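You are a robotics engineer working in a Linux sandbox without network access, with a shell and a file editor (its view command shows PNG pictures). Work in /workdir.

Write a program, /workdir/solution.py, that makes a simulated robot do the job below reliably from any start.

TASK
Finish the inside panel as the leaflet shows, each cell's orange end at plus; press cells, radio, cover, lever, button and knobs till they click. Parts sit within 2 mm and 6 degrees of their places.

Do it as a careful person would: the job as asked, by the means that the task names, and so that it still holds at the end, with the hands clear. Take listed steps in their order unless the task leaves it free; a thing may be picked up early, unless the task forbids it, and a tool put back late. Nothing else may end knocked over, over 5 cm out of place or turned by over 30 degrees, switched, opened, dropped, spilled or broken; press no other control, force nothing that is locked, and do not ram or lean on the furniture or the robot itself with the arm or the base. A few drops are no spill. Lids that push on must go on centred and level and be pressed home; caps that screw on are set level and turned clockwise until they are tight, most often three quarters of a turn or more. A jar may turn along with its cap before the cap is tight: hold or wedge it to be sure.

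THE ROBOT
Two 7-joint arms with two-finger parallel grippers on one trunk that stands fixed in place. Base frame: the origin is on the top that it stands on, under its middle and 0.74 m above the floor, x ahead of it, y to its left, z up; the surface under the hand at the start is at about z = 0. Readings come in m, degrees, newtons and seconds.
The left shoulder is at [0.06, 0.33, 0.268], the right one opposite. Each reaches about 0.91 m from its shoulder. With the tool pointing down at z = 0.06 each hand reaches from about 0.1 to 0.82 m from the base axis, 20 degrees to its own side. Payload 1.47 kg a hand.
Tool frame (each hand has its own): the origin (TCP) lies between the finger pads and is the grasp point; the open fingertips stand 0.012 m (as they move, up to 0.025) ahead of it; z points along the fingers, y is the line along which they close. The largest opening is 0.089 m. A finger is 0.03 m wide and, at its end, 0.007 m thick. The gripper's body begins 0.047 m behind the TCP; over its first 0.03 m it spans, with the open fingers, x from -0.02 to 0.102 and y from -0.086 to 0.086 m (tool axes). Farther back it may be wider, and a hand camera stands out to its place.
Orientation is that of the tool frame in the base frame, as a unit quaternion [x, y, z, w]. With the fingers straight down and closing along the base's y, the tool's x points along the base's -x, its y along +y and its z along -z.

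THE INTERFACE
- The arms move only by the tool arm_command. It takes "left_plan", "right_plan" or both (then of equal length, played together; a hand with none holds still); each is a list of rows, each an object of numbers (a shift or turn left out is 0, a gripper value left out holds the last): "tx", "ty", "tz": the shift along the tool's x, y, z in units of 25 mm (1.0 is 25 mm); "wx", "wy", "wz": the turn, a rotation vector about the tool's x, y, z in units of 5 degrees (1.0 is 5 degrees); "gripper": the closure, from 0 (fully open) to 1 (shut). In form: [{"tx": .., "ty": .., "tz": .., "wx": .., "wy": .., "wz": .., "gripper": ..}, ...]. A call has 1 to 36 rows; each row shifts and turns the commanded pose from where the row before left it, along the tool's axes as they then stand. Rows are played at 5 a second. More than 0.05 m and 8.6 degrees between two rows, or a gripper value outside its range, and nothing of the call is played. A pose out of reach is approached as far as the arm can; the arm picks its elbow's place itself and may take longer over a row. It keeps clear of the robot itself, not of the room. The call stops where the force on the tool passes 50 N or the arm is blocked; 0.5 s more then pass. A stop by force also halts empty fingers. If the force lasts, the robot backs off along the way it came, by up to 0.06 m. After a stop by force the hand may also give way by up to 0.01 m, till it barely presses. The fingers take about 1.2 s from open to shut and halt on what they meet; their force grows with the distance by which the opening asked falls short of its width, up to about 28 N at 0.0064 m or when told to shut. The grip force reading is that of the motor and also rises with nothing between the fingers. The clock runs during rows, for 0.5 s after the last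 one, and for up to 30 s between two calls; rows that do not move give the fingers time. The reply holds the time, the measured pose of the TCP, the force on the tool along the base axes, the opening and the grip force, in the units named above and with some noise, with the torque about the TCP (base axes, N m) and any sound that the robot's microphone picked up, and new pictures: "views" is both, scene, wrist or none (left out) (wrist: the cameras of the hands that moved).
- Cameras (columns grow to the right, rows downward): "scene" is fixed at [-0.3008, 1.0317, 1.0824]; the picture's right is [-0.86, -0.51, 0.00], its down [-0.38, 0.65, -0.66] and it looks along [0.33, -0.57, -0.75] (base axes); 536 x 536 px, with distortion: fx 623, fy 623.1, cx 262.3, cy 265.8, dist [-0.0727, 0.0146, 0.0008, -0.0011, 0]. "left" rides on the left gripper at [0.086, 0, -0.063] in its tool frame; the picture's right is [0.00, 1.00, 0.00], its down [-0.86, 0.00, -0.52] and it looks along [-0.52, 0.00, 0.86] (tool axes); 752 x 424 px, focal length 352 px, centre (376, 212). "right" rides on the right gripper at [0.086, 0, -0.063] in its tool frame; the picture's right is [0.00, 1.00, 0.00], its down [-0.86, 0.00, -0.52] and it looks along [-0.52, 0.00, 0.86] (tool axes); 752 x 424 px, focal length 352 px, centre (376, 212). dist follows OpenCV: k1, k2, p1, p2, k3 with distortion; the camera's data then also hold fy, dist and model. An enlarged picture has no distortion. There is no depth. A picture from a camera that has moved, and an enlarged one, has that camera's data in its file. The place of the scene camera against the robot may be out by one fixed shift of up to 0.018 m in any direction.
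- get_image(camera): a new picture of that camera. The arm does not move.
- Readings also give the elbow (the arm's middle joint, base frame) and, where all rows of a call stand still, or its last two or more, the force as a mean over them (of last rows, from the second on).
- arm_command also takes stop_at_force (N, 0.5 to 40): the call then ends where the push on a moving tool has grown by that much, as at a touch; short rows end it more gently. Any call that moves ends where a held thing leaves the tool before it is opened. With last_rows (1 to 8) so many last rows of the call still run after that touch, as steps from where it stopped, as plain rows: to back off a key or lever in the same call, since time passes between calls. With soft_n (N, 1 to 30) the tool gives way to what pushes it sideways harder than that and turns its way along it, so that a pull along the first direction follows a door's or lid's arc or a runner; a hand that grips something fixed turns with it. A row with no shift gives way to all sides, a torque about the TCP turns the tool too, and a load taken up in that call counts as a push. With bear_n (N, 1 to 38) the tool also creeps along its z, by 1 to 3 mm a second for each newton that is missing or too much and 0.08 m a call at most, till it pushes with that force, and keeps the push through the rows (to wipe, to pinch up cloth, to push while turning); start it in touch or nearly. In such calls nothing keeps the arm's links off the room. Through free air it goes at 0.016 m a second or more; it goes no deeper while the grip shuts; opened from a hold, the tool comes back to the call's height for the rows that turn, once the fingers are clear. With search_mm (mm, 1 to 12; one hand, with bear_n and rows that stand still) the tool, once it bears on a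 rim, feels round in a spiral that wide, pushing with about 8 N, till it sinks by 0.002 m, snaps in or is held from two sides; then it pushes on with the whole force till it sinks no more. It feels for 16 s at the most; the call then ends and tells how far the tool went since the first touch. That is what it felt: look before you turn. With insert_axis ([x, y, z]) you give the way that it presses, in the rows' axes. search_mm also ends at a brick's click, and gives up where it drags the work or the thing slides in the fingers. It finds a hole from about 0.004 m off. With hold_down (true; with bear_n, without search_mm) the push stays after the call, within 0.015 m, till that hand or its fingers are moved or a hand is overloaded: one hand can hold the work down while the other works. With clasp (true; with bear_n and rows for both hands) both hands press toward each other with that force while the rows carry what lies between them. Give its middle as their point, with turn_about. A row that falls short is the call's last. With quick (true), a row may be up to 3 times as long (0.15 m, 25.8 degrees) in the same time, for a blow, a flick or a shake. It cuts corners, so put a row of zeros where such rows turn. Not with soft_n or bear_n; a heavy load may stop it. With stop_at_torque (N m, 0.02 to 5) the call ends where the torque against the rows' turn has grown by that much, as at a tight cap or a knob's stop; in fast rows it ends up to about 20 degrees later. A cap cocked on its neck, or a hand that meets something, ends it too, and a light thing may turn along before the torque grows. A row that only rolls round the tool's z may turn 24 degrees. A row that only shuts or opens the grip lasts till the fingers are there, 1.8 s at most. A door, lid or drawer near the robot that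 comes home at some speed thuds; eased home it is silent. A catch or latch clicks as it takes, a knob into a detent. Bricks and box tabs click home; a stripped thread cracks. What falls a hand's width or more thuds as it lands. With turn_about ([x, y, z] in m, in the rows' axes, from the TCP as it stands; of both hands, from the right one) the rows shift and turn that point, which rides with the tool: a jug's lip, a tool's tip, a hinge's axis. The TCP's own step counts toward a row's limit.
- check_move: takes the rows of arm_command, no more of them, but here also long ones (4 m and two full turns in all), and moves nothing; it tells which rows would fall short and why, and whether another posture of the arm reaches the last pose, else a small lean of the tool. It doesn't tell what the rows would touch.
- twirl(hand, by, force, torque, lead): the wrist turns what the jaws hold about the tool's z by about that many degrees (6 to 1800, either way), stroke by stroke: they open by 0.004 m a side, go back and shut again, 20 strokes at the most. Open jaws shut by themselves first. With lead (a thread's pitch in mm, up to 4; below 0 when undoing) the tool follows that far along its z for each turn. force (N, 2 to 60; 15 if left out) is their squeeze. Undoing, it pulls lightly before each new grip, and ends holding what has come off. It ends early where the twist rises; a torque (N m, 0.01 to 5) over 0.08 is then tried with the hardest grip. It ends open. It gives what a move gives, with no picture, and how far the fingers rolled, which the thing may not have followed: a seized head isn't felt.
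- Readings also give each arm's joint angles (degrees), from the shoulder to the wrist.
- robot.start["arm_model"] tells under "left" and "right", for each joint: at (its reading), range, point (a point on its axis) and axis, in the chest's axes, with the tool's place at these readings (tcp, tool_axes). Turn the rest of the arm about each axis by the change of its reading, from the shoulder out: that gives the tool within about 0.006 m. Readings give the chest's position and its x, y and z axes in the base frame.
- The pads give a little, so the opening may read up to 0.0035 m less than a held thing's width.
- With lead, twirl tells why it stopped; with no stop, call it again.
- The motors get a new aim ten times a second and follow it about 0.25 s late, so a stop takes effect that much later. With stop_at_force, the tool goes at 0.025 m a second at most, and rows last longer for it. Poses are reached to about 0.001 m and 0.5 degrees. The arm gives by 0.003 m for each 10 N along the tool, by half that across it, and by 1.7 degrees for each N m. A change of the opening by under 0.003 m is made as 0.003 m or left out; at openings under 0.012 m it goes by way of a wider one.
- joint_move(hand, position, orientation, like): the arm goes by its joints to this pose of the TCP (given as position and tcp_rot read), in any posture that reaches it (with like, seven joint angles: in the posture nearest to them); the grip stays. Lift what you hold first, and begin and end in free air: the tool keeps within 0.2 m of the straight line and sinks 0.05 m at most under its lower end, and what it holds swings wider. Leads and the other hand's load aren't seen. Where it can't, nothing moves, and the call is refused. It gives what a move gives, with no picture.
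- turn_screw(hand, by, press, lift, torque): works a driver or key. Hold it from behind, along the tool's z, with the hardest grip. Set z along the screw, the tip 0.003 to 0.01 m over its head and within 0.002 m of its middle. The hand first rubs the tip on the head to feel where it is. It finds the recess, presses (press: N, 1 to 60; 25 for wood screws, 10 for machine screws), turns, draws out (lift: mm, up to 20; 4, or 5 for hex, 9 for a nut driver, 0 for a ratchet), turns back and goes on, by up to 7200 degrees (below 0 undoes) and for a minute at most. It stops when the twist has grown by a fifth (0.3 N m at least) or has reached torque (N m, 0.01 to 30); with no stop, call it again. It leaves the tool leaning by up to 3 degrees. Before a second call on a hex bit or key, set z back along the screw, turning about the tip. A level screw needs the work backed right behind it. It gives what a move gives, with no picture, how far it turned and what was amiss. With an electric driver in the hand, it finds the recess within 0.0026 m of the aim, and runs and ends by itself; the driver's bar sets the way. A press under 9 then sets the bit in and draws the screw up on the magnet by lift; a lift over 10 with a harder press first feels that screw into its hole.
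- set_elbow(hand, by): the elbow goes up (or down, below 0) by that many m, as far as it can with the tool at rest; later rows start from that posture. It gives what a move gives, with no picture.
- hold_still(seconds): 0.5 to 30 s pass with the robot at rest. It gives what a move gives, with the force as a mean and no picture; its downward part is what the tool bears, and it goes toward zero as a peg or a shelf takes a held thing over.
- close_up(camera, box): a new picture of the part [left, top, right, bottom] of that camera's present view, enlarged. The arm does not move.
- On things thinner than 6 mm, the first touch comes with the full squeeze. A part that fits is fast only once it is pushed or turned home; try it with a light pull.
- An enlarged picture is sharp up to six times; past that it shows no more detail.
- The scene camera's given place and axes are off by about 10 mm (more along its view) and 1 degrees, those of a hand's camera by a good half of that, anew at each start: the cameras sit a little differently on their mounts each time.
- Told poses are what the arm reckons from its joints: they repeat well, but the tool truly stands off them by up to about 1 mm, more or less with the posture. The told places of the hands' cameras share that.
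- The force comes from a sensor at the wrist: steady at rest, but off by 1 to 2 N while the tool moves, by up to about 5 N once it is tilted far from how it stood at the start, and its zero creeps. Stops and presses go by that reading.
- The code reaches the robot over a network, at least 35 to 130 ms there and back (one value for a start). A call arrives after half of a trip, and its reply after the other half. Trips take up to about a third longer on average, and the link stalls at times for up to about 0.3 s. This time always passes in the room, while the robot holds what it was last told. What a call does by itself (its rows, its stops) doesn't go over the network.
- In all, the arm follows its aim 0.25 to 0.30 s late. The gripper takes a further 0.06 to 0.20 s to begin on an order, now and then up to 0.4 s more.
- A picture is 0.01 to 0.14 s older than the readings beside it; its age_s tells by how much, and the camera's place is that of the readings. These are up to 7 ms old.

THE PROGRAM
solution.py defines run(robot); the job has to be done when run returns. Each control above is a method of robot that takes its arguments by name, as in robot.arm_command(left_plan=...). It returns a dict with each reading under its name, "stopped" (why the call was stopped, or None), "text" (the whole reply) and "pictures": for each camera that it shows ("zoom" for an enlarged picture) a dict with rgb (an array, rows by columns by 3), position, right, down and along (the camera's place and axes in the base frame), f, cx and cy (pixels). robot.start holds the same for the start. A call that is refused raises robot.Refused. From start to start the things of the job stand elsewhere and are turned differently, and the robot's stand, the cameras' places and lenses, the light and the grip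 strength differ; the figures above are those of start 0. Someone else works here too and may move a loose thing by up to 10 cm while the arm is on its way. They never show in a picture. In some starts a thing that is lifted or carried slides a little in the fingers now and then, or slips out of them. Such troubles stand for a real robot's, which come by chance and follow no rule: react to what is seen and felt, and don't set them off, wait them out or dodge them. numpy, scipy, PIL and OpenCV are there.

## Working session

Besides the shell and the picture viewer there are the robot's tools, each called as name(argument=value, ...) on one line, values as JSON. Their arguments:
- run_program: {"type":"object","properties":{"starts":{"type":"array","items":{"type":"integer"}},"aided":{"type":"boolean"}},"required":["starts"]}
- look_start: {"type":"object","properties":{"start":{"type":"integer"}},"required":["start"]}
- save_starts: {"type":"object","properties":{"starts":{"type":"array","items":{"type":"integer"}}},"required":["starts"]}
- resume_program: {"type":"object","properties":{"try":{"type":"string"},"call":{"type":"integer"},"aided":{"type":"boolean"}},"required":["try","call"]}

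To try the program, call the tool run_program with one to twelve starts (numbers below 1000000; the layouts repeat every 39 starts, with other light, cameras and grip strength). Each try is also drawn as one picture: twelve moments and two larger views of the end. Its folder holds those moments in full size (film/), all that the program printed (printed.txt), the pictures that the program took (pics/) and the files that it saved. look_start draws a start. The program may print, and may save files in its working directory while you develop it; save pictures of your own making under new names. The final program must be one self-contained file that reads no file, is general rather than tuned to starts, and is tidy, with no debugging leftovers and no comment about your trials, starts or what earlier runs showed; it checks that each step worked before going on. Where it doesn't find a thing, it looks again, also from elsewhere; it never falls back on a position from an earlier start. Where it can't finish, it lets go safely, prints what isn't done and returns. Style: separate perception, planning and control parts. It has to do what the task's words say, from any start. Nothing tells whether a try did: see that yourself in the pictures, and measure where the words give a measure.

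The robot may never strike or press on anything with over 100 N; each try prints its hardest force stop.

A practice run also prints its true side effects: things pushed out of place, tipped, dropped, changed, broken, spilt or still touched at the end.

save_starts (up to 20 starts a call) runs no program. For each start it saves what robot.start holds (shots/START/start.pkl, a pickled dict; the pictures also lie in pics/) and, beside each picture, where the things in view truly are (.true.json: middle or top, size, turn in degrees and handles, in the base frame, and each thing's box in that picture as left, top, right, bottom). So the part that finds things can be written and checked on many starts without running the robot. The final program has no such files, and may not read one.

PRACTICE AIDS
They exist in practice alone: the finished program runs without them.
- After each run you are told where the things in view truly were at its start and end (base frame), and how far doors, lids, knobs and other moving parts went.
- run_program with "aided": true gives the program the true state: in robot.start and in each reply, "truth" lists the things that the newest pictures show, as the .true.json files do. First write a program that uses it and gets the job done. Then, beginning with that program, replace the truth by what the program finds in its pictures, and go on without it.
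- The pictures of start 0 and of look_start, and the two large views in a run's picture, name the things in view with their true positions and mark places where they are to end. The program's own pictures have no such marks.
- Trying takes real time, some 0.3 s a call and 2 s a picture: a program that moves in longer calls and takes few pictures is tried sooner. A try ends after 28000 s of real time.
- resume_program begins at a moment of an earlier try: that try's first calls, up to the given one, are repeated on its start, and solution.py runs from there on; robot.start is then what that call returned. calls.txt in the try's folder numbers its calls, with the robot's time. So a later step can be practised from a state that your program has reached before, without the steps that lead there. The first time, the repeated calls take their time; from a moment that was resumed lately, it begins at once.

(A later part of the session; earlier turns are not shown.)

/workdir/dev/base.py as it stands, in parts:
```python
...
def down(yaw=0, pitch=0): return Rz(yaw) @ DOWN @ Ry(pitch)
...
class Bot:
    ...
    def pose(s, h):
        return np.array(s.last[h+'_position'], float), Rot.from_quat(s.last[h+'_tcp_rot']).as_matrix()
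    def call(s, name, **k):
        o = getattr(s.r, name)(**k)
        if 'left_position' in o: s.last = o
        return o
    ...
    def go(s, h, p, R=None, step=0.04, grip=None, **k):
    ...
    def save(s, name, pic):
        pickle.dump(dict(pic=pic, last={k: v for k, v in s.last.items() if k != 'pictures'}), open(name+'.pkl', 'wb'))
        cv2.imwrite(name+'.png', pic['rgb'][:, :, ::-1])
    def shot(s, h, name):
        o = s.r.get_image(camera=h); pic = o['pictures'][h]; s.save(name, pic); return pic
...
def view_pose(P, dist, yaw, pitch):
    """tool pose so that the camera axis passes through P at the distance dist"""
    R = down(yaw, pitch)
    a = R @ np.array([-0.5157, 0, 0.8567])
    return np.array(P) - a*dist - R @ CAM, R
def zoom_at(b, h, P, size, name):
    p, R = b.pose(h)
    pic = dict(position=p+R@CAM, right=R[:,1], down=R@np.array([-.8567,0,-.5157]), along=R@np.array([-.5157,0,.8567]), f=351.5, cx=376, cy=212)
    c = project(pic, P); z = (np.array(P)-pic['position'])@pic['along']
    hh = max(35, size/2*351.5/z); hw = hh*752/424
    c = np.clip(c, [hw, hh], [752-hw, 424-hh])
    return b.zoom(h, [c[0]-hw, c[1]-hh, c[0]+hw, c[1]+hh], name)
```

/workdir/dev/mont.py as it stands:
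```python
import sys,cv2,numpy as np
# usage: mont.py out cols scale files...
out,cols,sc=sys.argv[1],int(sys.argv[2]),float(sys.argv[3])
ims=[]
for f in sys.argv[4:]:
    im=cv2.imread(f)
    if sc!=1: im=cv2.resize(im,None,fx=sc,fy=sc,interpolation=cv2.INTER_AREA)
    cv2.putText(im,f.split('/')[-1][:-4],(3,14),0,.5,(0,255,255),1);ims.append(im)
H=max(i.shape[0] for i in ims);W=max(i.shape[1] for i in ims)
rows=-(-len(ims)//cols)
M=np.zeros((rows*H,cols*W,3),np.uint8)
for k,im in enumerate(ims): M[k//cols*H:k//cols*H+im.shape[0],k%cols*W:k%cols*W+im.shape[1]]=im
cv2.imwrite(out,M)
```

View /workdir/dev/m1.png

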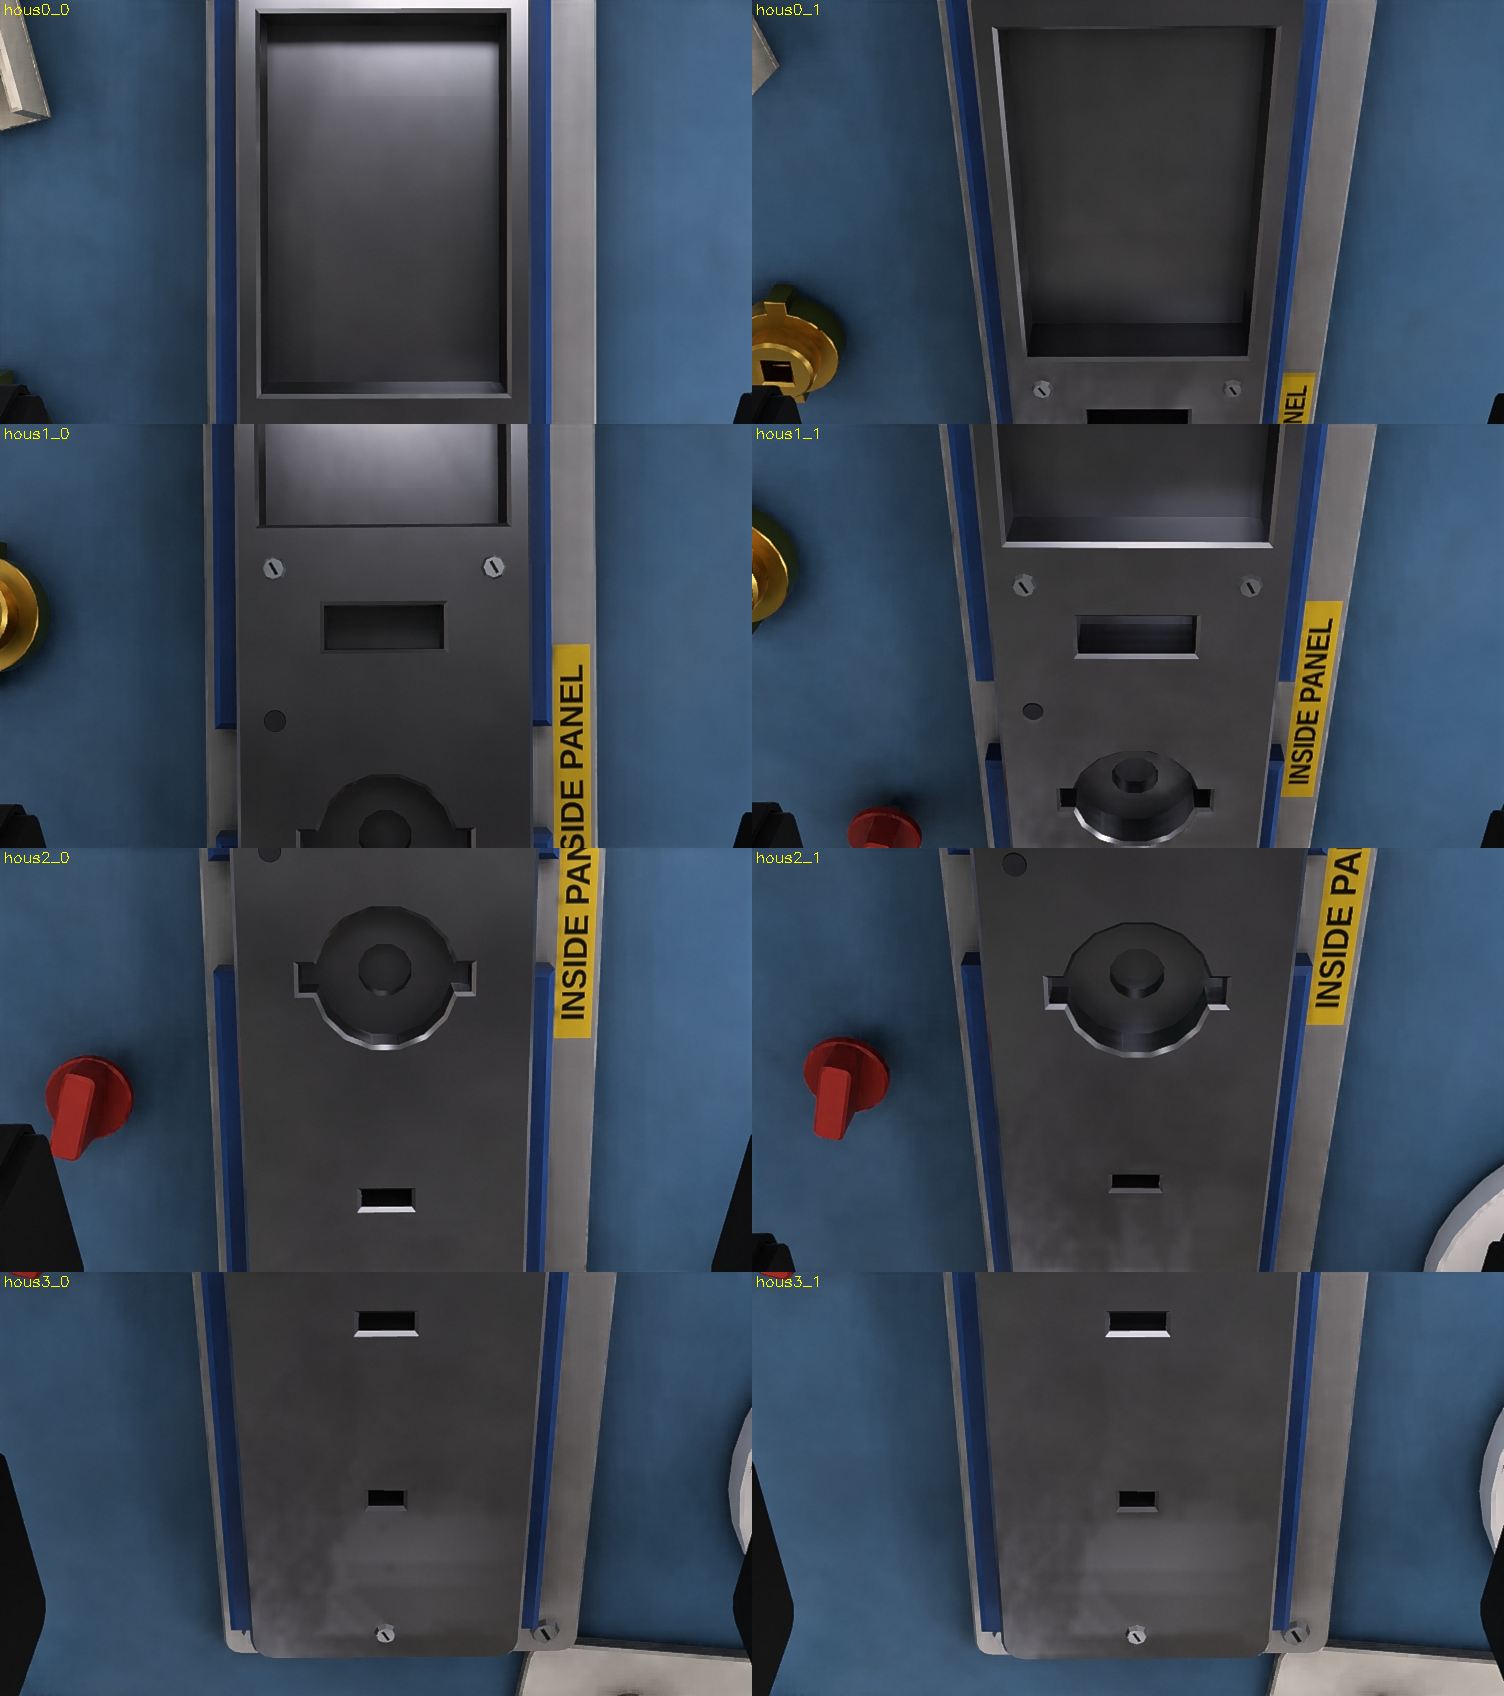

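View /workdir/dev/m2.png

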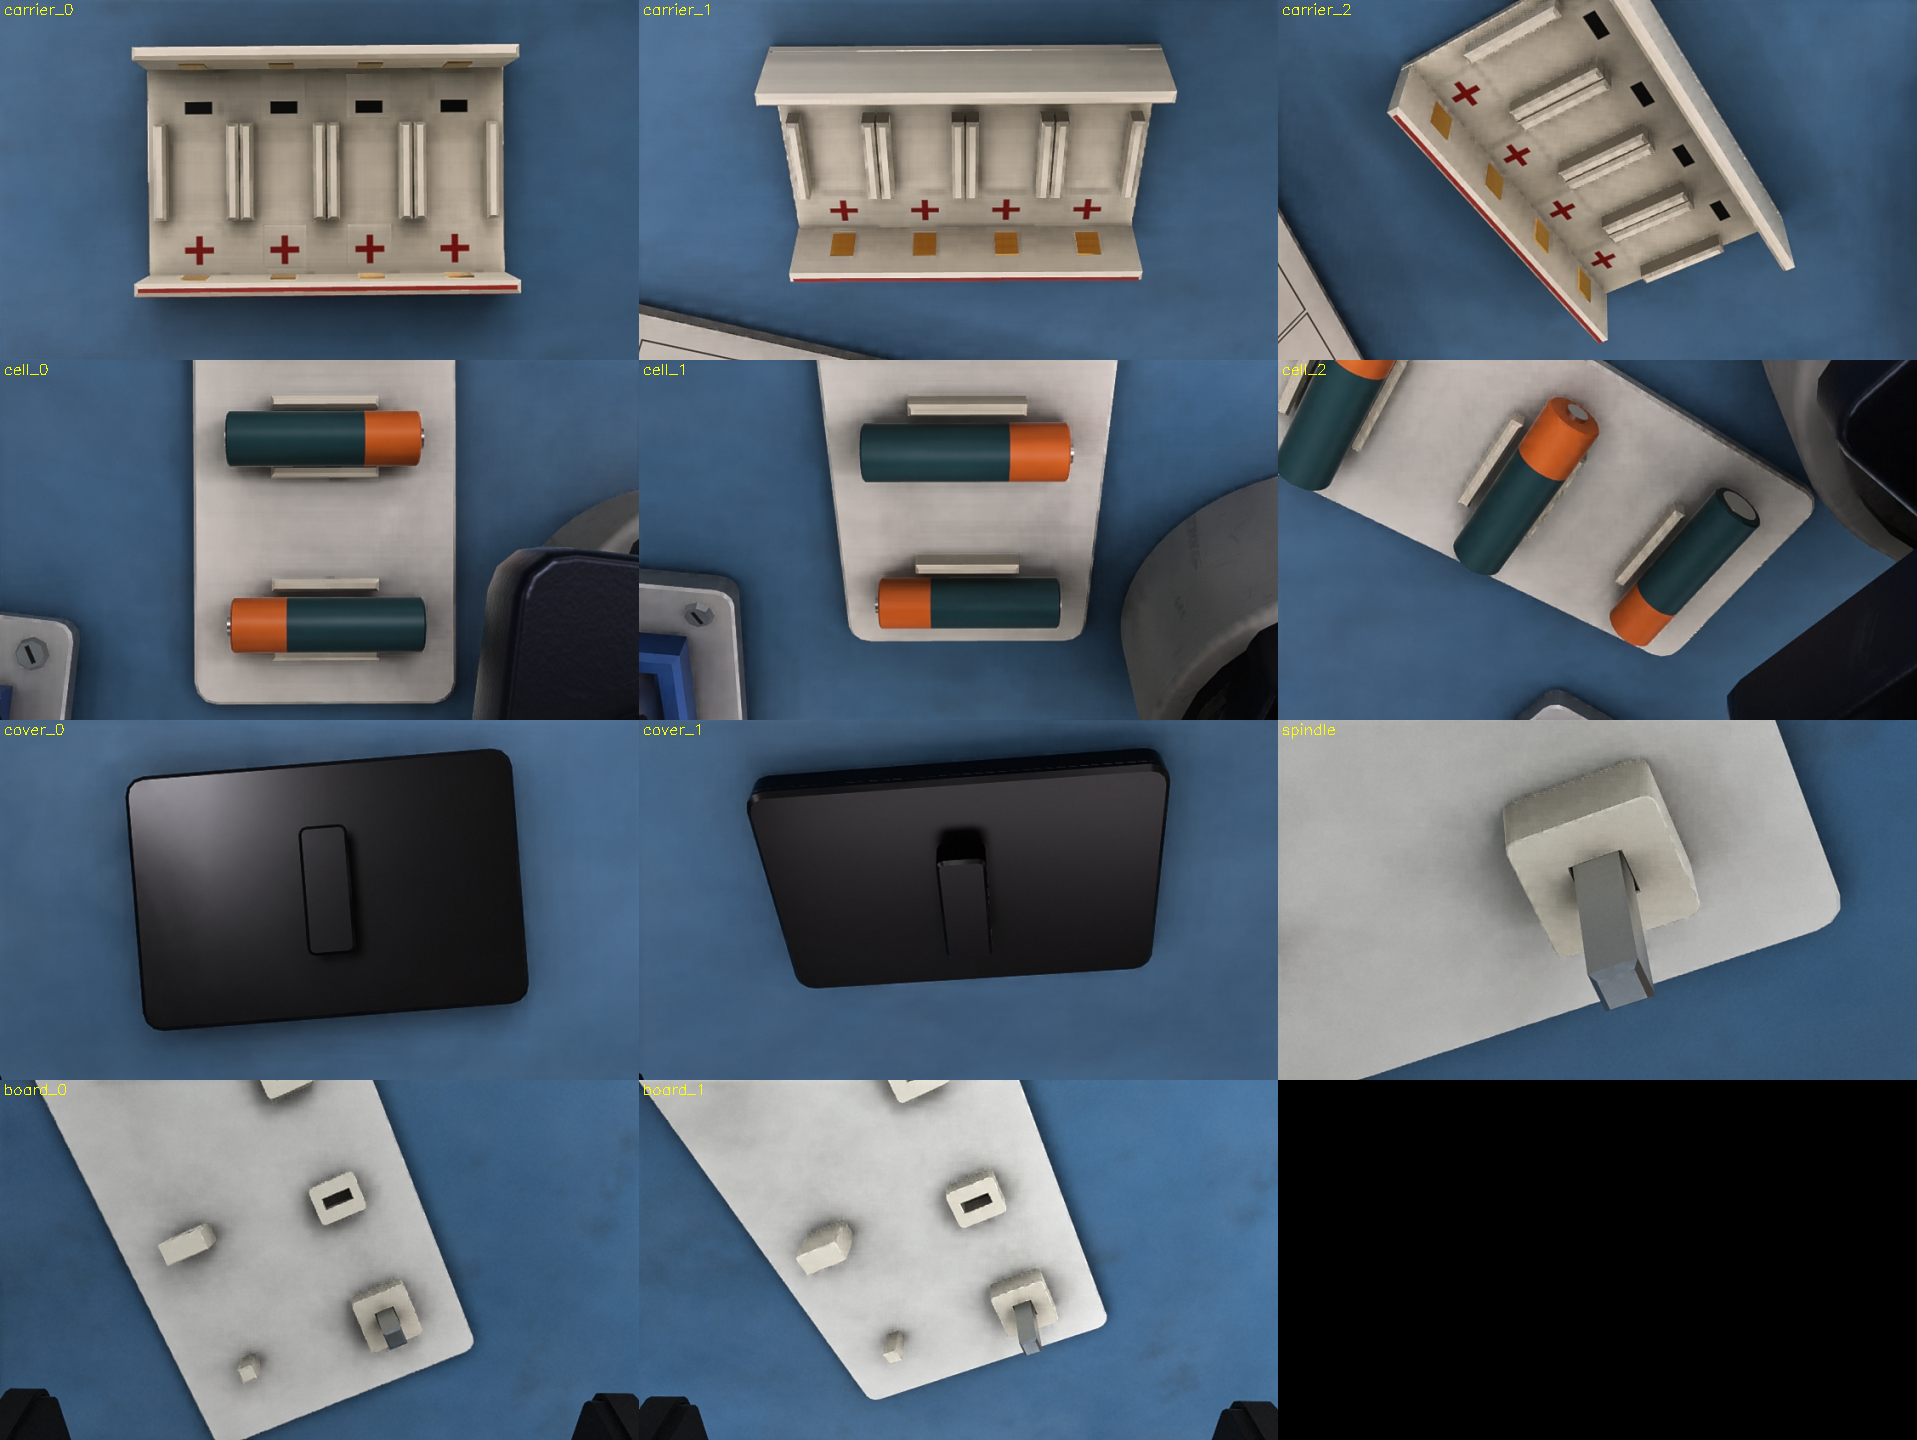

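```bash
cd /workdir; D=runs/005_start0; python3 dev/mont.py dev/m1.png 3 0.8 $D/cass*.png $D/red*.png $D/radio*.png $D/thumb*.png $D/lever*.png; python3 - <<'E'
import pickle,cv2,numpy as np
ims=[pickle.load(open(f'/workdir/shots/{s}/start.pkl','rb'))['pictures']['scene']['rgb'] for s in range(39)]
for s in range(39):
    p=pickle.load(open(f'/workdir/shots/{s}/start.pkl','rb'))['pictures']
    print(s,p['scene']['position'],p['scene']['rgb'].shape[:2],round(p['scene']['f']),[ (p[h]['f'],p[h]['cx'],p[h]['cy'],p[h].get('dist')) for h in('left','right')])
M=np.zeros((3*400,5*400,3),np.uint8)
for k in range(15):
    im=cv2.resize(ims[k],(400,400),interpolation=cv2.INTER_AREA);cv2.putText(im,str(k),(3,20),0,.7,(255,255,0),2)
    M[k//5*400:k//5*400+400,k%5*400:k%5*400+400]=im
cv2.imwrite('/workdir/dev/m2.png',M[:,:,::-1])
E
```

```text
0 [-0.3008  1.0317  1.0824] (536, 536) 623 [(351.5, 376.0, 212.0, None), (351.5, 376.0, 212.0, None)]
1 [ 0.0699 -0.8656  0.5553] (536, 536) 563 [(351.5, 376.0, 212.0, None), (351.5, 376.0, 212.0, None)]
2 [-0.2069 -0.2628  1.2274] (536, 536) 668 [(351.5, 376.0, 212.0, None), (351.5, 376.0, 212.0, None)]
3 [ 0.0322 -0.0082  1.0863] (536, 536) 544 [(351.5, 376.0, 212.0, None), (351.5, 376.0, 212.0, None)]
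4 [-0.4589 -1.368   0.5625] (536, 536) 618 [(351.5, 376.0, 212.0, None), (351.5, 376.0, 212.0, None)]
5 [-0.0172  0.1362  1.1027] (536, 536) 490 [(351.5, 376.0, 212.0, None), (351.5, 376.0, 212.0, None)]
6 [-0.4945 -1.2364  0.6132] (536, 536) 585 [(351.5, 376.0, 212.0, None), (351.5, 376.0, 212.0, None)]
7 [-0.4726  0.9628  0.4281] (536, 536) 416 [(351.5, 376.0, 212.0, None), (351.5, 376.0, 212.0, None)]
8 [-0.2863  0.3703  0.7372] (536, 536) 544 [(351.5, 376.0, 212.0, None), (351.5, 376.0, 212.0, None)]
9 [-0.1933 -1.1787  0.4185] (536, 536) 668 [(351.5, 376.0, 212.0, None), (351.5, 376.0, 212.0, None)]
10 [ 0.1186 -0.9451  0.5833] (536, 536) 479 [(351.5, 376.0, 212.0, None), (351.5, 376.0, 212.0, None)]
11 [-0.061  -0.1655  1.0847] (536, 536) 528 [(351.5, 376.0, 212.0, None), (351.5, 376.0, 212.0, None)]
12 [-0.5356 -1.5862  0.4419] (536, 536) 668 [(351.5, 376.0, 212.0, None), (351.5, 376.0, 212.0, None)]
13 [-0.2279 -0.3924  1.4064] (536, 536) 588 [(351.5, 376.0, 212.0, None), (351.5, 376.0, 212.0, None)]
14 [-0.2883 -0.3208  0.923 ] (536, 536) 574 [(351.5, 376.0, 212.0, None), (351.5, 376.0, 212.0, None)]
15 [-0.1123  1.2487  0.8925] (536, 536) 668 [(351.5, 376.0, 212.0, None), (351.5, 376.0, 212.0, None)]
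16 [ 0.0084 -0.1526  1.1139] (536, 536) 546 [(351.5, 376.0, 212.0, None), (351.5, 376.0, 212.0, None)]
17 [-0.6141  0.9453  0.8304] (536, 536) 566 [(351.5, 376.0, 212.0, None), (351.5, 376.0, 212.0, None)]
18 [-0.0897 -0.1006  1.113 ] (536, 536) 500 [(351.5, 376.0, 212.0, None), (351.5, 376.0, 212.0, None)]
19 [ 0.0454 -0.1829  1.127 ] (536, 536) 482 [(351.5, 376.0, 212.0, None), (351.5, 376.0, 212.0, None)]
20 [-0.043  -0.1535  1.1464] (536, 536) 486 [(351.5, 376.0, 212.0, None), (351.5, 376.0, 212.0, None)]
21 [-0.0749  0.175   1.1393] (536, 536) 476 [(351.5, 376.0, 212.0, None), (351.5, 376.0, 212.0, None)]
22 [-0.0988 -0.0299  0.7514] (536, 536) 241 [(351.5, 376.0, 212.0, None), (351.5, 376.0, 212.0, None)]
23 [9.4000e-03 4.0000e-04 1.0661e+00] (536, 536) 558 [(351.5, 376.0, 212.0, None), (351.5, 376.0, 212.0, None)]
24 [-0.0211 -0.2504  0.9537] (536, 536) 512 [(351.5, 376.0, 212.0, None), (351.5, 376.0, 212.0, None)]
25 [-0.5512  0.7722  1.0527] (536, 536) 543 [(351.5, 376.0, 212.0, None), (351.5, 376.0, 212.0, None)]
26 [-0.0825  0.0029  0.7583] (536, 536) 245 [(351.5, 376.0, 212.0, None), (351.5, 376.0, 212.0, None)]
27 [-0.4502  0.9046  0.9595] (536, 536) 668 [(351.5, 376.0, 212.0, None), (351.5, 376.0, 212.0, None)]
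28 [-0.0857 -0.138   1.1755] (536, 536) 496 [(351.5, 376.0, 212.0, None), (351.5, 376.0, 212.0, None)]
29 [-0.5456  1.4029  1.0593] (536, 536) 668 [(351.5, 376.0, 212.0, None), (351.5, 376.0, 212.0, None)]
30 [ 0.0145 -0.2308  1.1648] (536, 536) 415 [(351.5, 376.0, 212.0, None), (351.5, 376.0, 212.0, None)]
31 [-0.1866 -0.537   1.394 ] (536, 536) 626 [(351.5, 376.0, 212.0, None), (351.5, 376.0, 212.0, None)]
32 [-0.537   1.3218  0.7155] (536, 536) 668 [(351.5, 376.0, 212.0, None), (351.5, 376.0, 212.0, None)]
33 [-0.0178 -0.1769  1.1644] (536, 536) 491 [(351.5, 376.0, 212.0, None), (351.5, 376.0, 212.0, None)]
34 [-0.0912 -0.0964  1.0357] (536, 536) 519 [(351.5, 376.0, 212.0, None), (351.5, 376.0, 212.0, None)]
35 [-0.069  -0.18    1.0243] (536, 536) 536 [(351.5, 376.0, 212.0, None), (351.5, 376.0, 212.0, None)]
36 [0.0736 0.8577 0.5502] (536, 536) 463 [(351.5, 376.0, 212.0, None), (351.5, 376.0, 212.0, None)]
37 [-0.0263  0.052   1.1098] (536, 536) 485 [(351.5, 376.0, 212.0, None), (351.5, 376.0, 212.0, None)]
38 [-0.0563  0.0052  1.102 ] (536, 536) 436 [(351.5, 376.0, 212.0, None), (351.5, 376.0, 212.0, None)]
```

View /workdir/dev/m1.png

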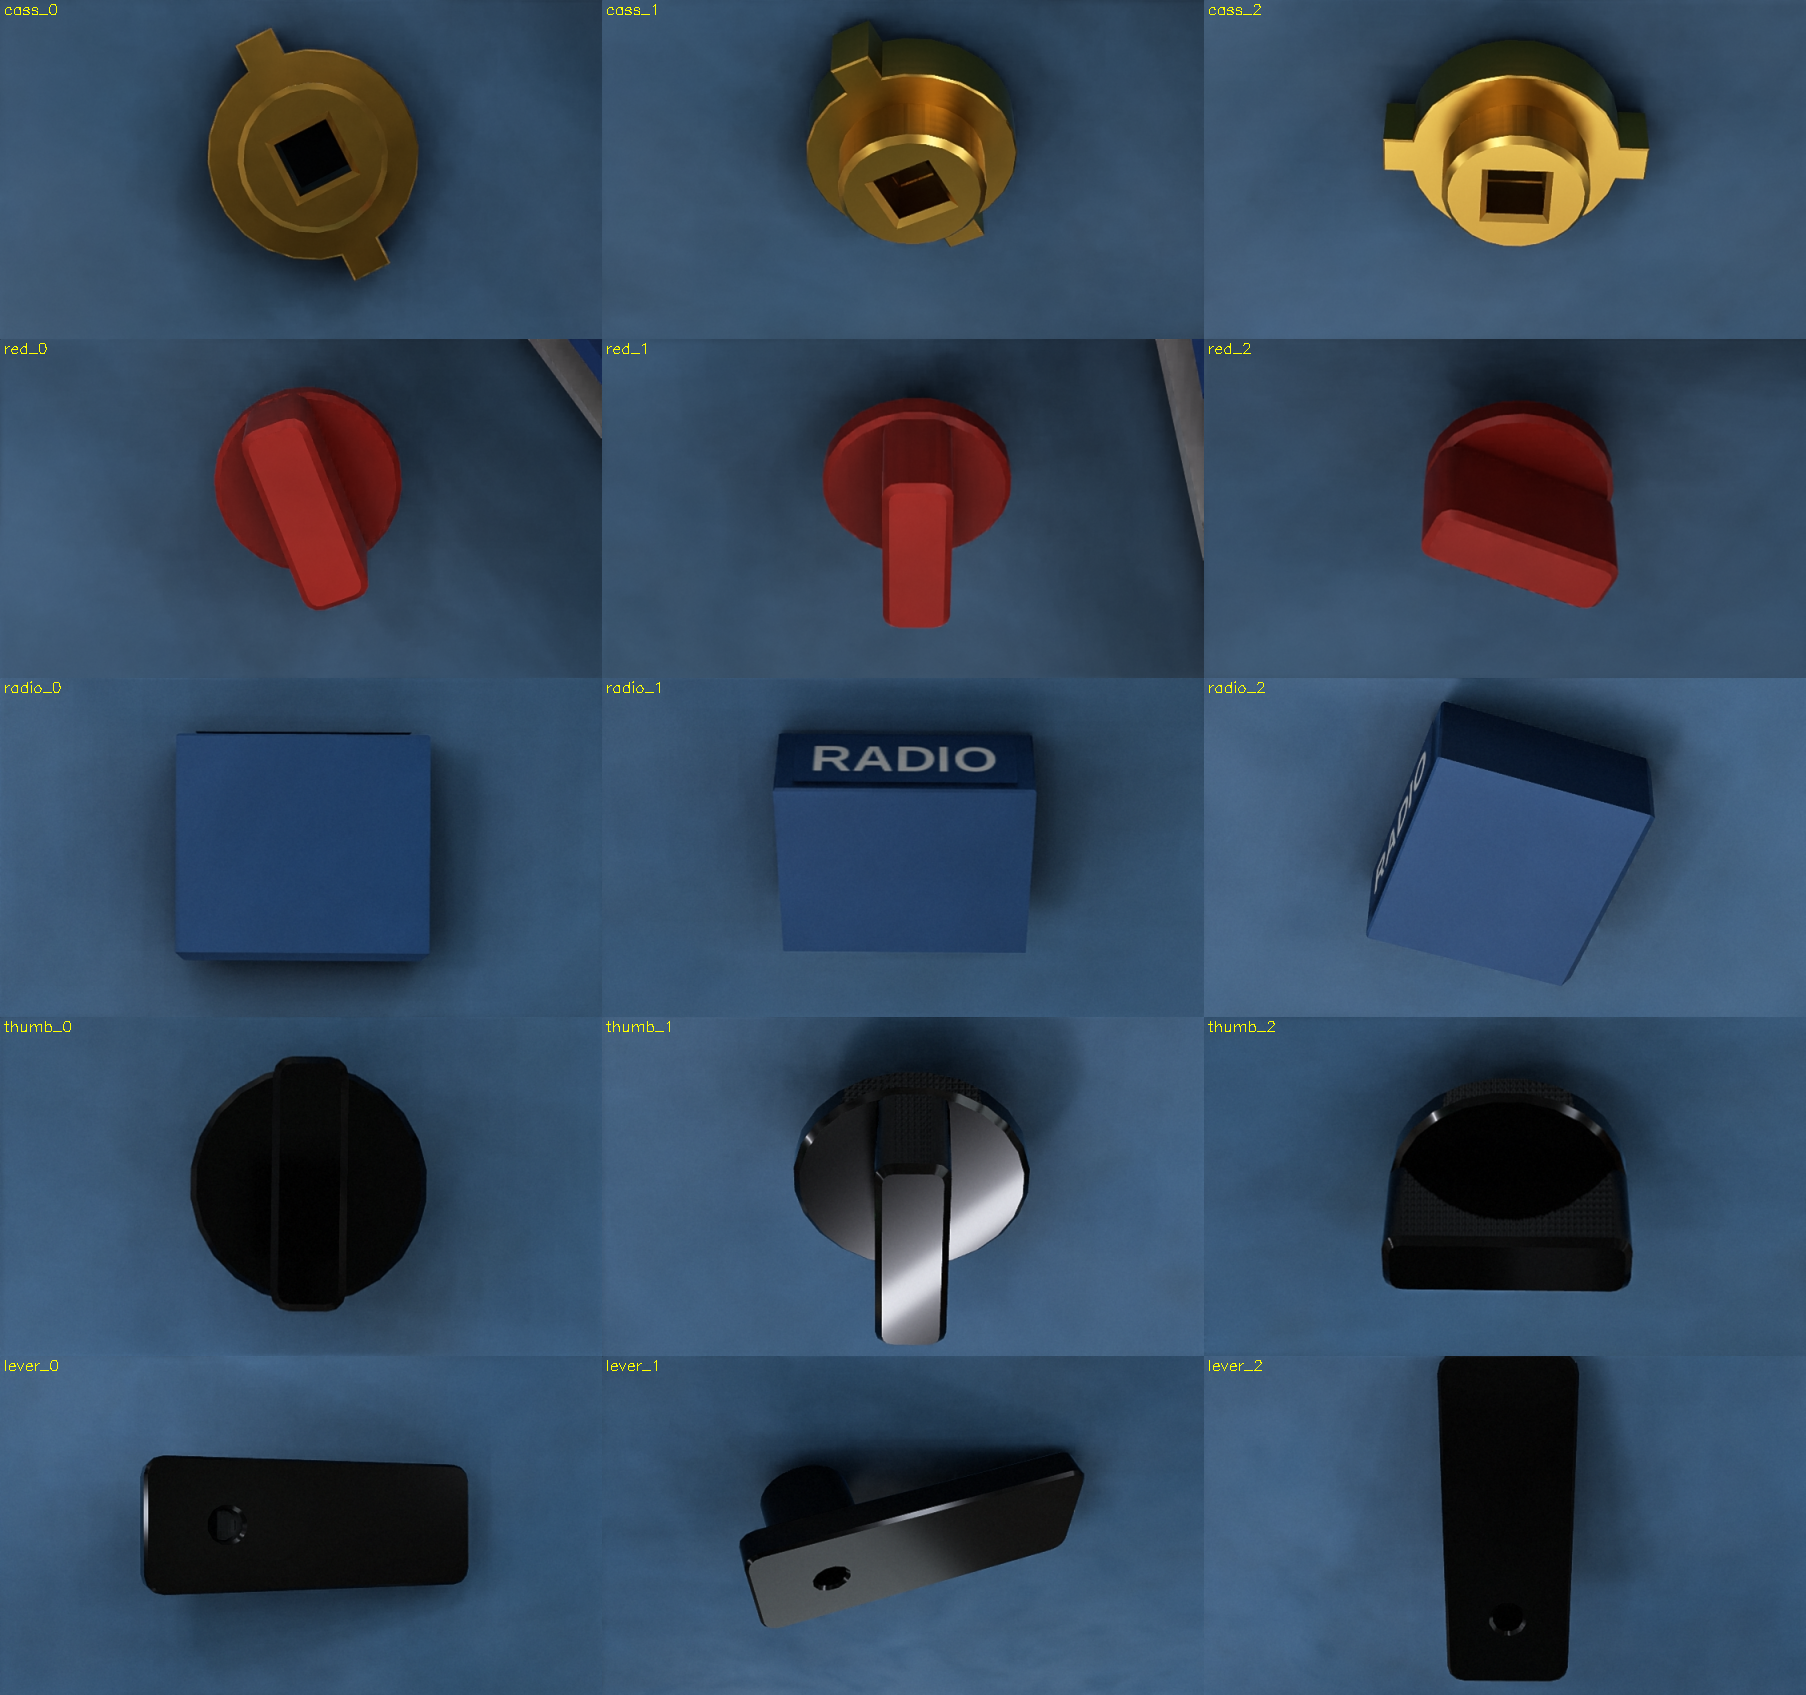

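View /workdir/dev/m2.png

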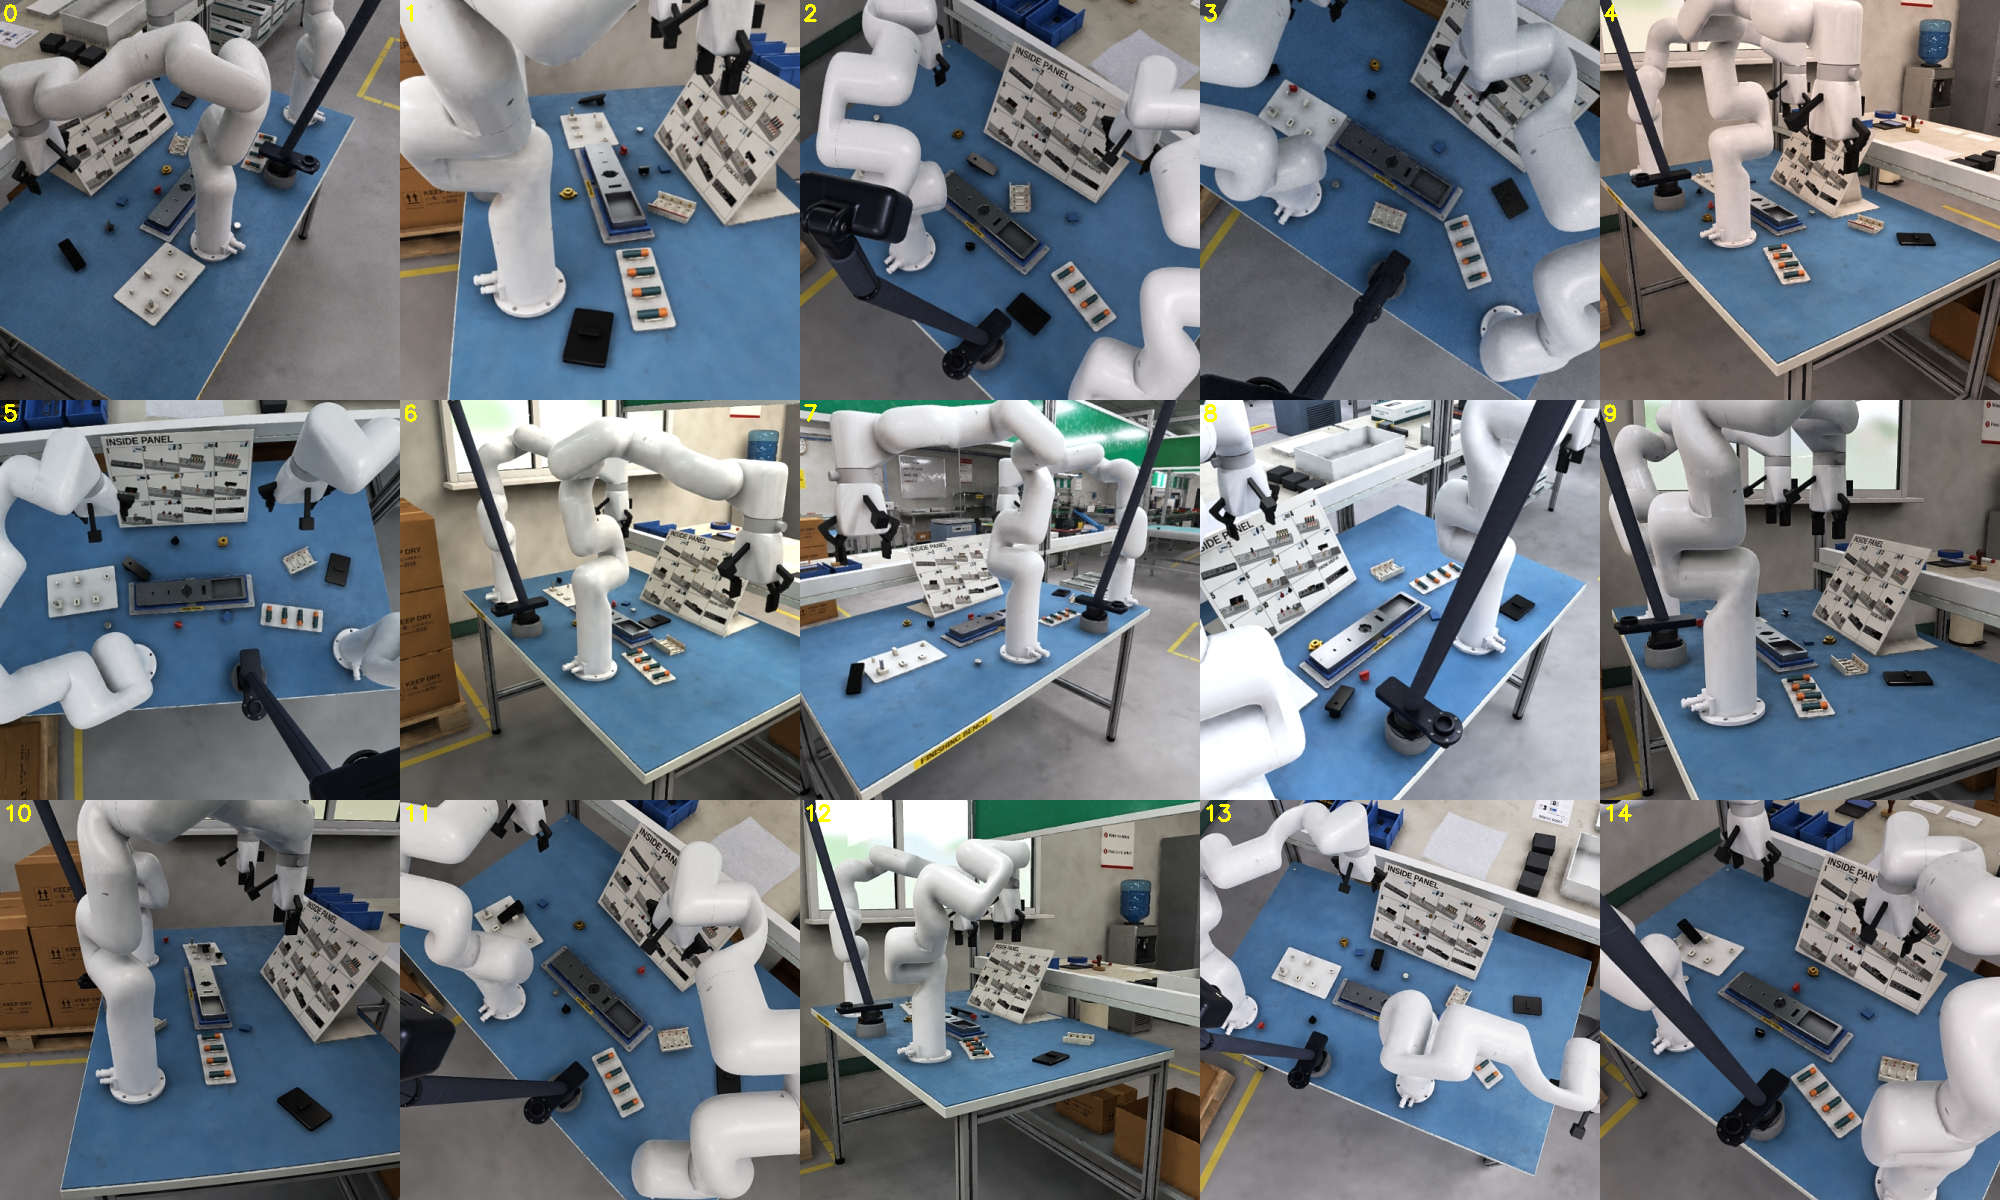

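```bash
cd /workdir
cat > dev/kin.py <<'E'
import numpy as np
def rodrigues(axis, ang):
    K = np.array([[0,-axis[2],axis[1]],[axis[2],0,-axis[0]],[-axis[1],axis[0],0]])
    return np.eye(3) + np.sin(ang)[...,None,None]*K + (1-np.cos(ang))[...,None,None]*(K@K)
class Arm:
    def __init__(s, start, h):
        m = start['arm_model'][h]
        C = np.array(start['chest axes']).T; c = np.array(start['chest position'])
        s.q0 = np.radians(m['at']); s.lim = np.radians(m['range'])
        s.pt = np.array(m['point'])@C.T + c; s.ax = np.array(m['axis'])@C.T; s.ax /= np.linalg.norm(s.ax,axis=1)[:,None]
        s.tcp = C@np.array(m['tcp'])+c; s.R = C@np.array(m['tool_axes']).T
    def fk(s, q):
        q = np.atleast_2d(q); n = len(q)
        R = np.tile(np.eye(3),(n,1,1)); t = np.zeros((n,3)); P=[];A=[];Rs=[];ts=[]
        for i in range(7):
            P.append(R@s.pt[i]+t); A.append(R@s.ax[i])
            Ri = rodrigues(s.ax[i], q[:,i]-s.q0[i])
            t = t + np.einsum('nij,nj->ni', R, s.pt[i]-Ri@s.pt[i]); R = R@Ri
            Rs.append(R); ts.append(t)
        return R@s.tcp+t, R@s.R, np.stack(P,1), np.stack(A,1), np.stack(Rs,1), np.stack(ts,1)
E
python3 - <<'E'
import sys,pickle,glob,numpy as np
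sys.path.insert(0,'/workdir/dev');from kin import *
from scipy.spatial.transform import Rotation as Rot
np.set_printoptions(precision=4,suppress=True,linewidth=160)
st=pickle.load(open('/workdir/shots/0/start.pkl','rb'))
A={h:Arm(st,h) for h in('left','right')}
for h in A:
    p,R,P,Ax,_,_=A[h].fk(np.radians([0,0,0,180,0,0,0]));print(h,p,R,P,Ax,sep='\n')
for f in sorted(glob.glob('/workdir/runs/005_start0/*.pkl'))[::3]:
    l=pickle.load(open(f,'rb'))['last']
    o=[]
    for h in A:
        p,R,*_=A[h].fk(np.radians(l[h+'_joint angles']))
        o+=[(p[0]-l[h+'_position'])*1000,np.degrees(Rot.from_matrix(R[0].T@Rot.from_quat(l[h+'_tcp_rot']).as_matrix()).magnitude())]
    print(np.round(o[0],1),round(o[1],2),np.round(o[2],1),round(o[3],2))
for s in range(0,39,4):
    st=pickle.load(open(f'/workdir/shots/{s}/start.pkl','rb'))
    print(s,st['chest position'],[st['arm_model'][h]['point'][0] for h in A],[Arm(st,h).fk(np.radians([0,0,0,180,0,0,0]))[0] for h in A],st['arm_model']['left']['range'][3],st['left_finger_gap'])
E
```

```text
left
[[ 0.2659  0.3301 -0.0283]]
[[[ 1.     -0.0001  0.    ]
  [-0.0001 -1.     -0.0001]
  [ 0.      0.0001 -1.    ]]]
[[[0.0598 0.3301 0.268 ]
  [0.0598 0.3301 0.268 ]
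  [0.0598 0.3301 0.561 ]
  [0.1124 0.3301 0.561 ]
  [0.1899 0.3301 0.2186]
  [0.1899 0.3301 0.2186]
  [0.2659 0.3301 0.1215]]]
[[[ 0.      0.     -1.    ]
  [-0.      1.      0.    ]
  [-0.      0.     -1.    ]
  [ 0.      1.      0.    ]
  [ 0.     -0.      1.    ]
  [ 0.0001  1.      0.    ]
  [-0.      0.0001  1.    ]]]
right
[[ 0.2657 -0.33   -0.0283]]
[[[ 1.      0.0002 -0.0001]
  [ 0.0002 -1.     -0.0001]
  [-0.0001  0.0001 -1.    ]]]
[[[ 0.0598 -0.3299  0.268 ]
  [ 0.0598 -0.3299  0.268 ]
  [ 0.0598 -0.3299  0.561 ]
  [ 0.1123 -0.3298  0.5611]
  [ 0.1898 -0.3299  0.2185]
  [ 0.1898 -0.3299  0.2185]
  [ 0.2657 -0.3299  0.1215]]]
[[[ 0.      0.      1.    ]
  [-0.      1.      0.    ]
  [ 0.0001 -0.      1.    ]
  [-0.0001  1.      0.    ]
  [-0.0001  0.     -1.    ]
  [-0.0001  1.     -0.    ]
  [-0.0001 -0.0001 -1.    ]]]
[-0.5 -0.  -0.1] 0.09 [-0.2 -0.   0.1] 0.07
[-0.3  0.3 -0.1] 0.06 [-0.2  0.1 -0.1] 0.04
[-0.1  0.2  0. ] 0.06 [-0.7  0.1 -0.4] 0.14
[-0.4  0.3 -0.1] 0.06 [0.  0.5 0.3] 0.09
[-0.2  0.2 -0.6] 0.13 [-0.6  0.5  0.1] 0.07
[0.1 0.6 0.2] 0.1 [ 0.3 -0.1  0.1] 0.04
[-0.3  0.5  0. ] 0.06 [-1.   0.2  0.1] 0.11
[ 0.3 -0.8 -0.2] 0.13 [-0.5 -0.4 -0.3] 0.12
[-0.3  0.5 -0.1] 0.11 [-0.4 -0.2 -0.4] 0.13
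[-0.1  0.3  0. ] 0.06 [-0.2  0.5  0.4] 0.16
[0.2 0.4 0.3] 0.07 [-0.2  0.1  0.1] 0.09
[-0.5 -0.  -0.3] 0.14 [ 0.1 -0.2  0.1] 0.07
0 [-0.0002, 0.0001, 0.268] [[0.06, 0.33, 0.0], [0.06, -0.33, 0.0]] [array([[ 0.2659,  0.3301, -0.0283]]), array([[ 0.2657, -0.33  , -0.0283]])] [-3.0, 181.0] 0.0888
4 [-0.0, -0.0002, 0.268] [[0.06, 0.33, 0.0], [0.06, -0.33, 0.0]] [array([[ 0.2658,  0.33  , -0.0283]]), array([[ 0.2662, -0.3302, -0.0284]])] [-3.0, 181.0] 0.089
8 [-0.0, 0.0001, 0.2679] [[0.06, 0.33, 0.0], [0.06, -0.33, 0.0]] [array([[ 0.2658,  0.3301, -0.0283]]), array([[ 0.2661, -0.3298, -0.0284]])] [-3.0, 181.0] 0.0889
12 [-0.0001, 0.0001, 0.2679] [[0.06, 0.33, 0.0], [0.06, -0.33, 0.0]] [array([[ 0.2659,  0.3303, -0.0284]]), array([[ 0.2661, -0.3298, -0.0285]])] [-3.0, 181.0] 0.0887
16 [-0.0002, -0.0001, 0.2679] [[0.06, 0.33, 0.0], [0.06, -0.33, 0.0]] [array([[ 0.2658,  0.3299, -0.0284]]), array([[ 0.2657, -0.3301, -0.0284]])] [-3.0, 181.0] 0.0888
20 [0.0001, -0.0001, 0.2681] [[0.06, 0.33, 0.0], [0.06, -0.33, 0.0]] [array([[ 0.2661,  0.33  , -0.0281]]), array([[ 0.2662, -0.33  , -0.0282]])] [-3.0, 181.0] 0.0887
24 [-0.0002, -0.0, 0.2683] [[0.06, 0.33, 0.0], [0.06, -0.33, 0.0]] [array([[ 0.2657,  0.33  , -0.028 ]]), array([[ 0.2659, -0.3299, -0.0278]])] [-3.0, 181.0] 0.0888
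28 [-0.0001, 0.0, 0.2678] [[0.06, 0.33, 0.0], [0.06, -0.33, 0.0]] [array([[ 0.2655,  0.3302, -0.0284]]), array([[ 0.2662, -0.3298, -0.0285]])] [-3.0, 181.0] 0.0888
32 [-0.0001, 0.0, 0.2679] [[0.06, 0.33, 0.0], [0.06, -0.33, 0.0]] [array([[ 0.2658,  0.3301, -0.0284]]), array([[ 0.2659, -0.3299, -0.0284]])] [-3.0, 181.0] 0.0888
36 [0.0002, 0.0001, 0.2679] [[0.06, 0.33, 0.0], [0.06, -0.33, 0.0]] [array([[ 0.2661,  0.3301, -0.0284]]), array([[ 0.2663, -0.33  , -0.0284]])] [-3.0, 181.0] 0.0889
```

```bash
cd /workdir; cat >> dev/kin.py <<'E'
    def ik(s, p, R, q, iters=60):
        from scipy.spatial.transform import Rotation as Rot
        q = np.array(q, float)
        for it in range(iters):
            pp, RR, P, A, _, _ = s.fk(q)
            e = np.concatenate([p-pp, 0.3*Rot.from_matrix(R@RR.transpose(0,2,1)).as_rotvec()],1)
            J = np.concatenate([np.cross(A, pp[:,None]-P), 0.3*A],2).transpose(0,2,1)
            dq = (J.transpose(0,2,1)@np.linalg.solve(J@J.transpose(0,2,1)+1e-3*np.eye(6), e[...,None]))[...,0]
            dq *= np.minimum(1, 0.4/np.maximum(1e-9,np.abs(dq).max(1)))[:,None]
            q = np.clip(q+dq, s.lim[:,0]+.1, s.lim[:,1]-.1)
        return q, np.linalg.norm(e,axis=1)
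    def best(s, p, R, near=None):
        rng = np.random.default_rng(0)
        q = np.radians(rng.uniform([-100,-50,-60,60,-60,0,-170],[100,60,60,160,60,120,170],(60,7)))
        q, e = s.ik(np.array(p), R, q)
        c = np.abs(q[:,2])+np.abs(q[:,4])*.5+ (e>1e-3)*100
        if near is not None: c += 0.2*np.abs(q-near).sum(1)
        i = c.argmin()
        return np.degrees(q[i]) if c[i]<100 else None
E
cat >> dev/base.py <<'E'
def jm(b, h, p, R):
    q = Arm(b.r.start, h).best(p, R, np.radians(b.last[h+'_joint angles']))
    k = {} if q is None else dict(like=[float(x) for x in q])
    try:
        o = b.call('joint_move', hand=h, position=[float(x) for x in p], orientation=[float(x) for x in Rot.from_matrix(R).as_quat()], **k)
    except b.r.Refused as e:
        print('REFUSED', h, np.round(p,3), None if q is None else np.round(q), e); return False
    p1, R1 = b.pose(h)
    print('jm', h, np.round(p,3), 'err', np.round((p1-p)*1000,1), o['stopped'], 'like', None if q is None else np.round(q), 'got', np.round(b.last[h+'_joint angles']), 't', b.last['clock'])
    return True
def grip(b, h, g, n=3):
    return b.call('arm_command', **{h+'_plan': [dict(gripper=g)]+[{}]*n})
E
cat > dev/e3.py <<'E'
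def run(robot):
    b = Bot(robot)
    t0=time.time()
    # leaflet views for the calibration
    for h,other in (('right','left'),('left','right')):
        jm(b, other, np.array([0.25, 0.6 if other=='left' else -0.6, 0.3]), down(0))
        for i,(yaw,pitch,y,d) in enumerate([(0,-20,.15,.33),(30,-15,.15,.33),(-30,-15,.15,.33),(0,10,.15,.36),(0,-35,.1,.3),(50,0,.15,.36),(-50,0,.15,.36)]):
            p,R = view_pose([0.51,y,0.10], d, yaw, pitch)
            if jm(b,h,p,R): b.shot(h,f'cal_{h}_{i}')
    print('real',time.time()-t0)
    jm(b,'left',np.array([0.3,0.45,0.25]),down(0))
    jm(b,'right',np.array([0.33,-0.09,0.10]),down(0))
    p,R = view_pose([0.33,-0.09,0.16], 0.30, -90, -59)
    jm(b,'left',p,R)
    b.shot('left','gside'); zoom_at(b,'left',[0.33,-0.09,0.11],0.1,'gside_z')
    b.go('right',[0.33,-0.09,0.10],down(45));b.go('right',[0.33,-0.09,0.10],down(90))
    b.shot('left','gfront')
    for g in (0,.2,.4,.6,.7,.8,.9,1):
        o=grip(b,'right',g); print(g,o['right_finger_gap'],o['right_grip_force'],o['right_position'],o['clock'])
        zoom_at(b,'left',[0.33,-0.09,0.125],0.12,f'gfront_{g}')
        b.shot('right',f'gown_{g}')
    print(o['text'])
    print('real',time.time()-t0)
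E
cat dev/base.py dev/kin.py dev/e3.py > solution.py
```

```text
(no output)
```

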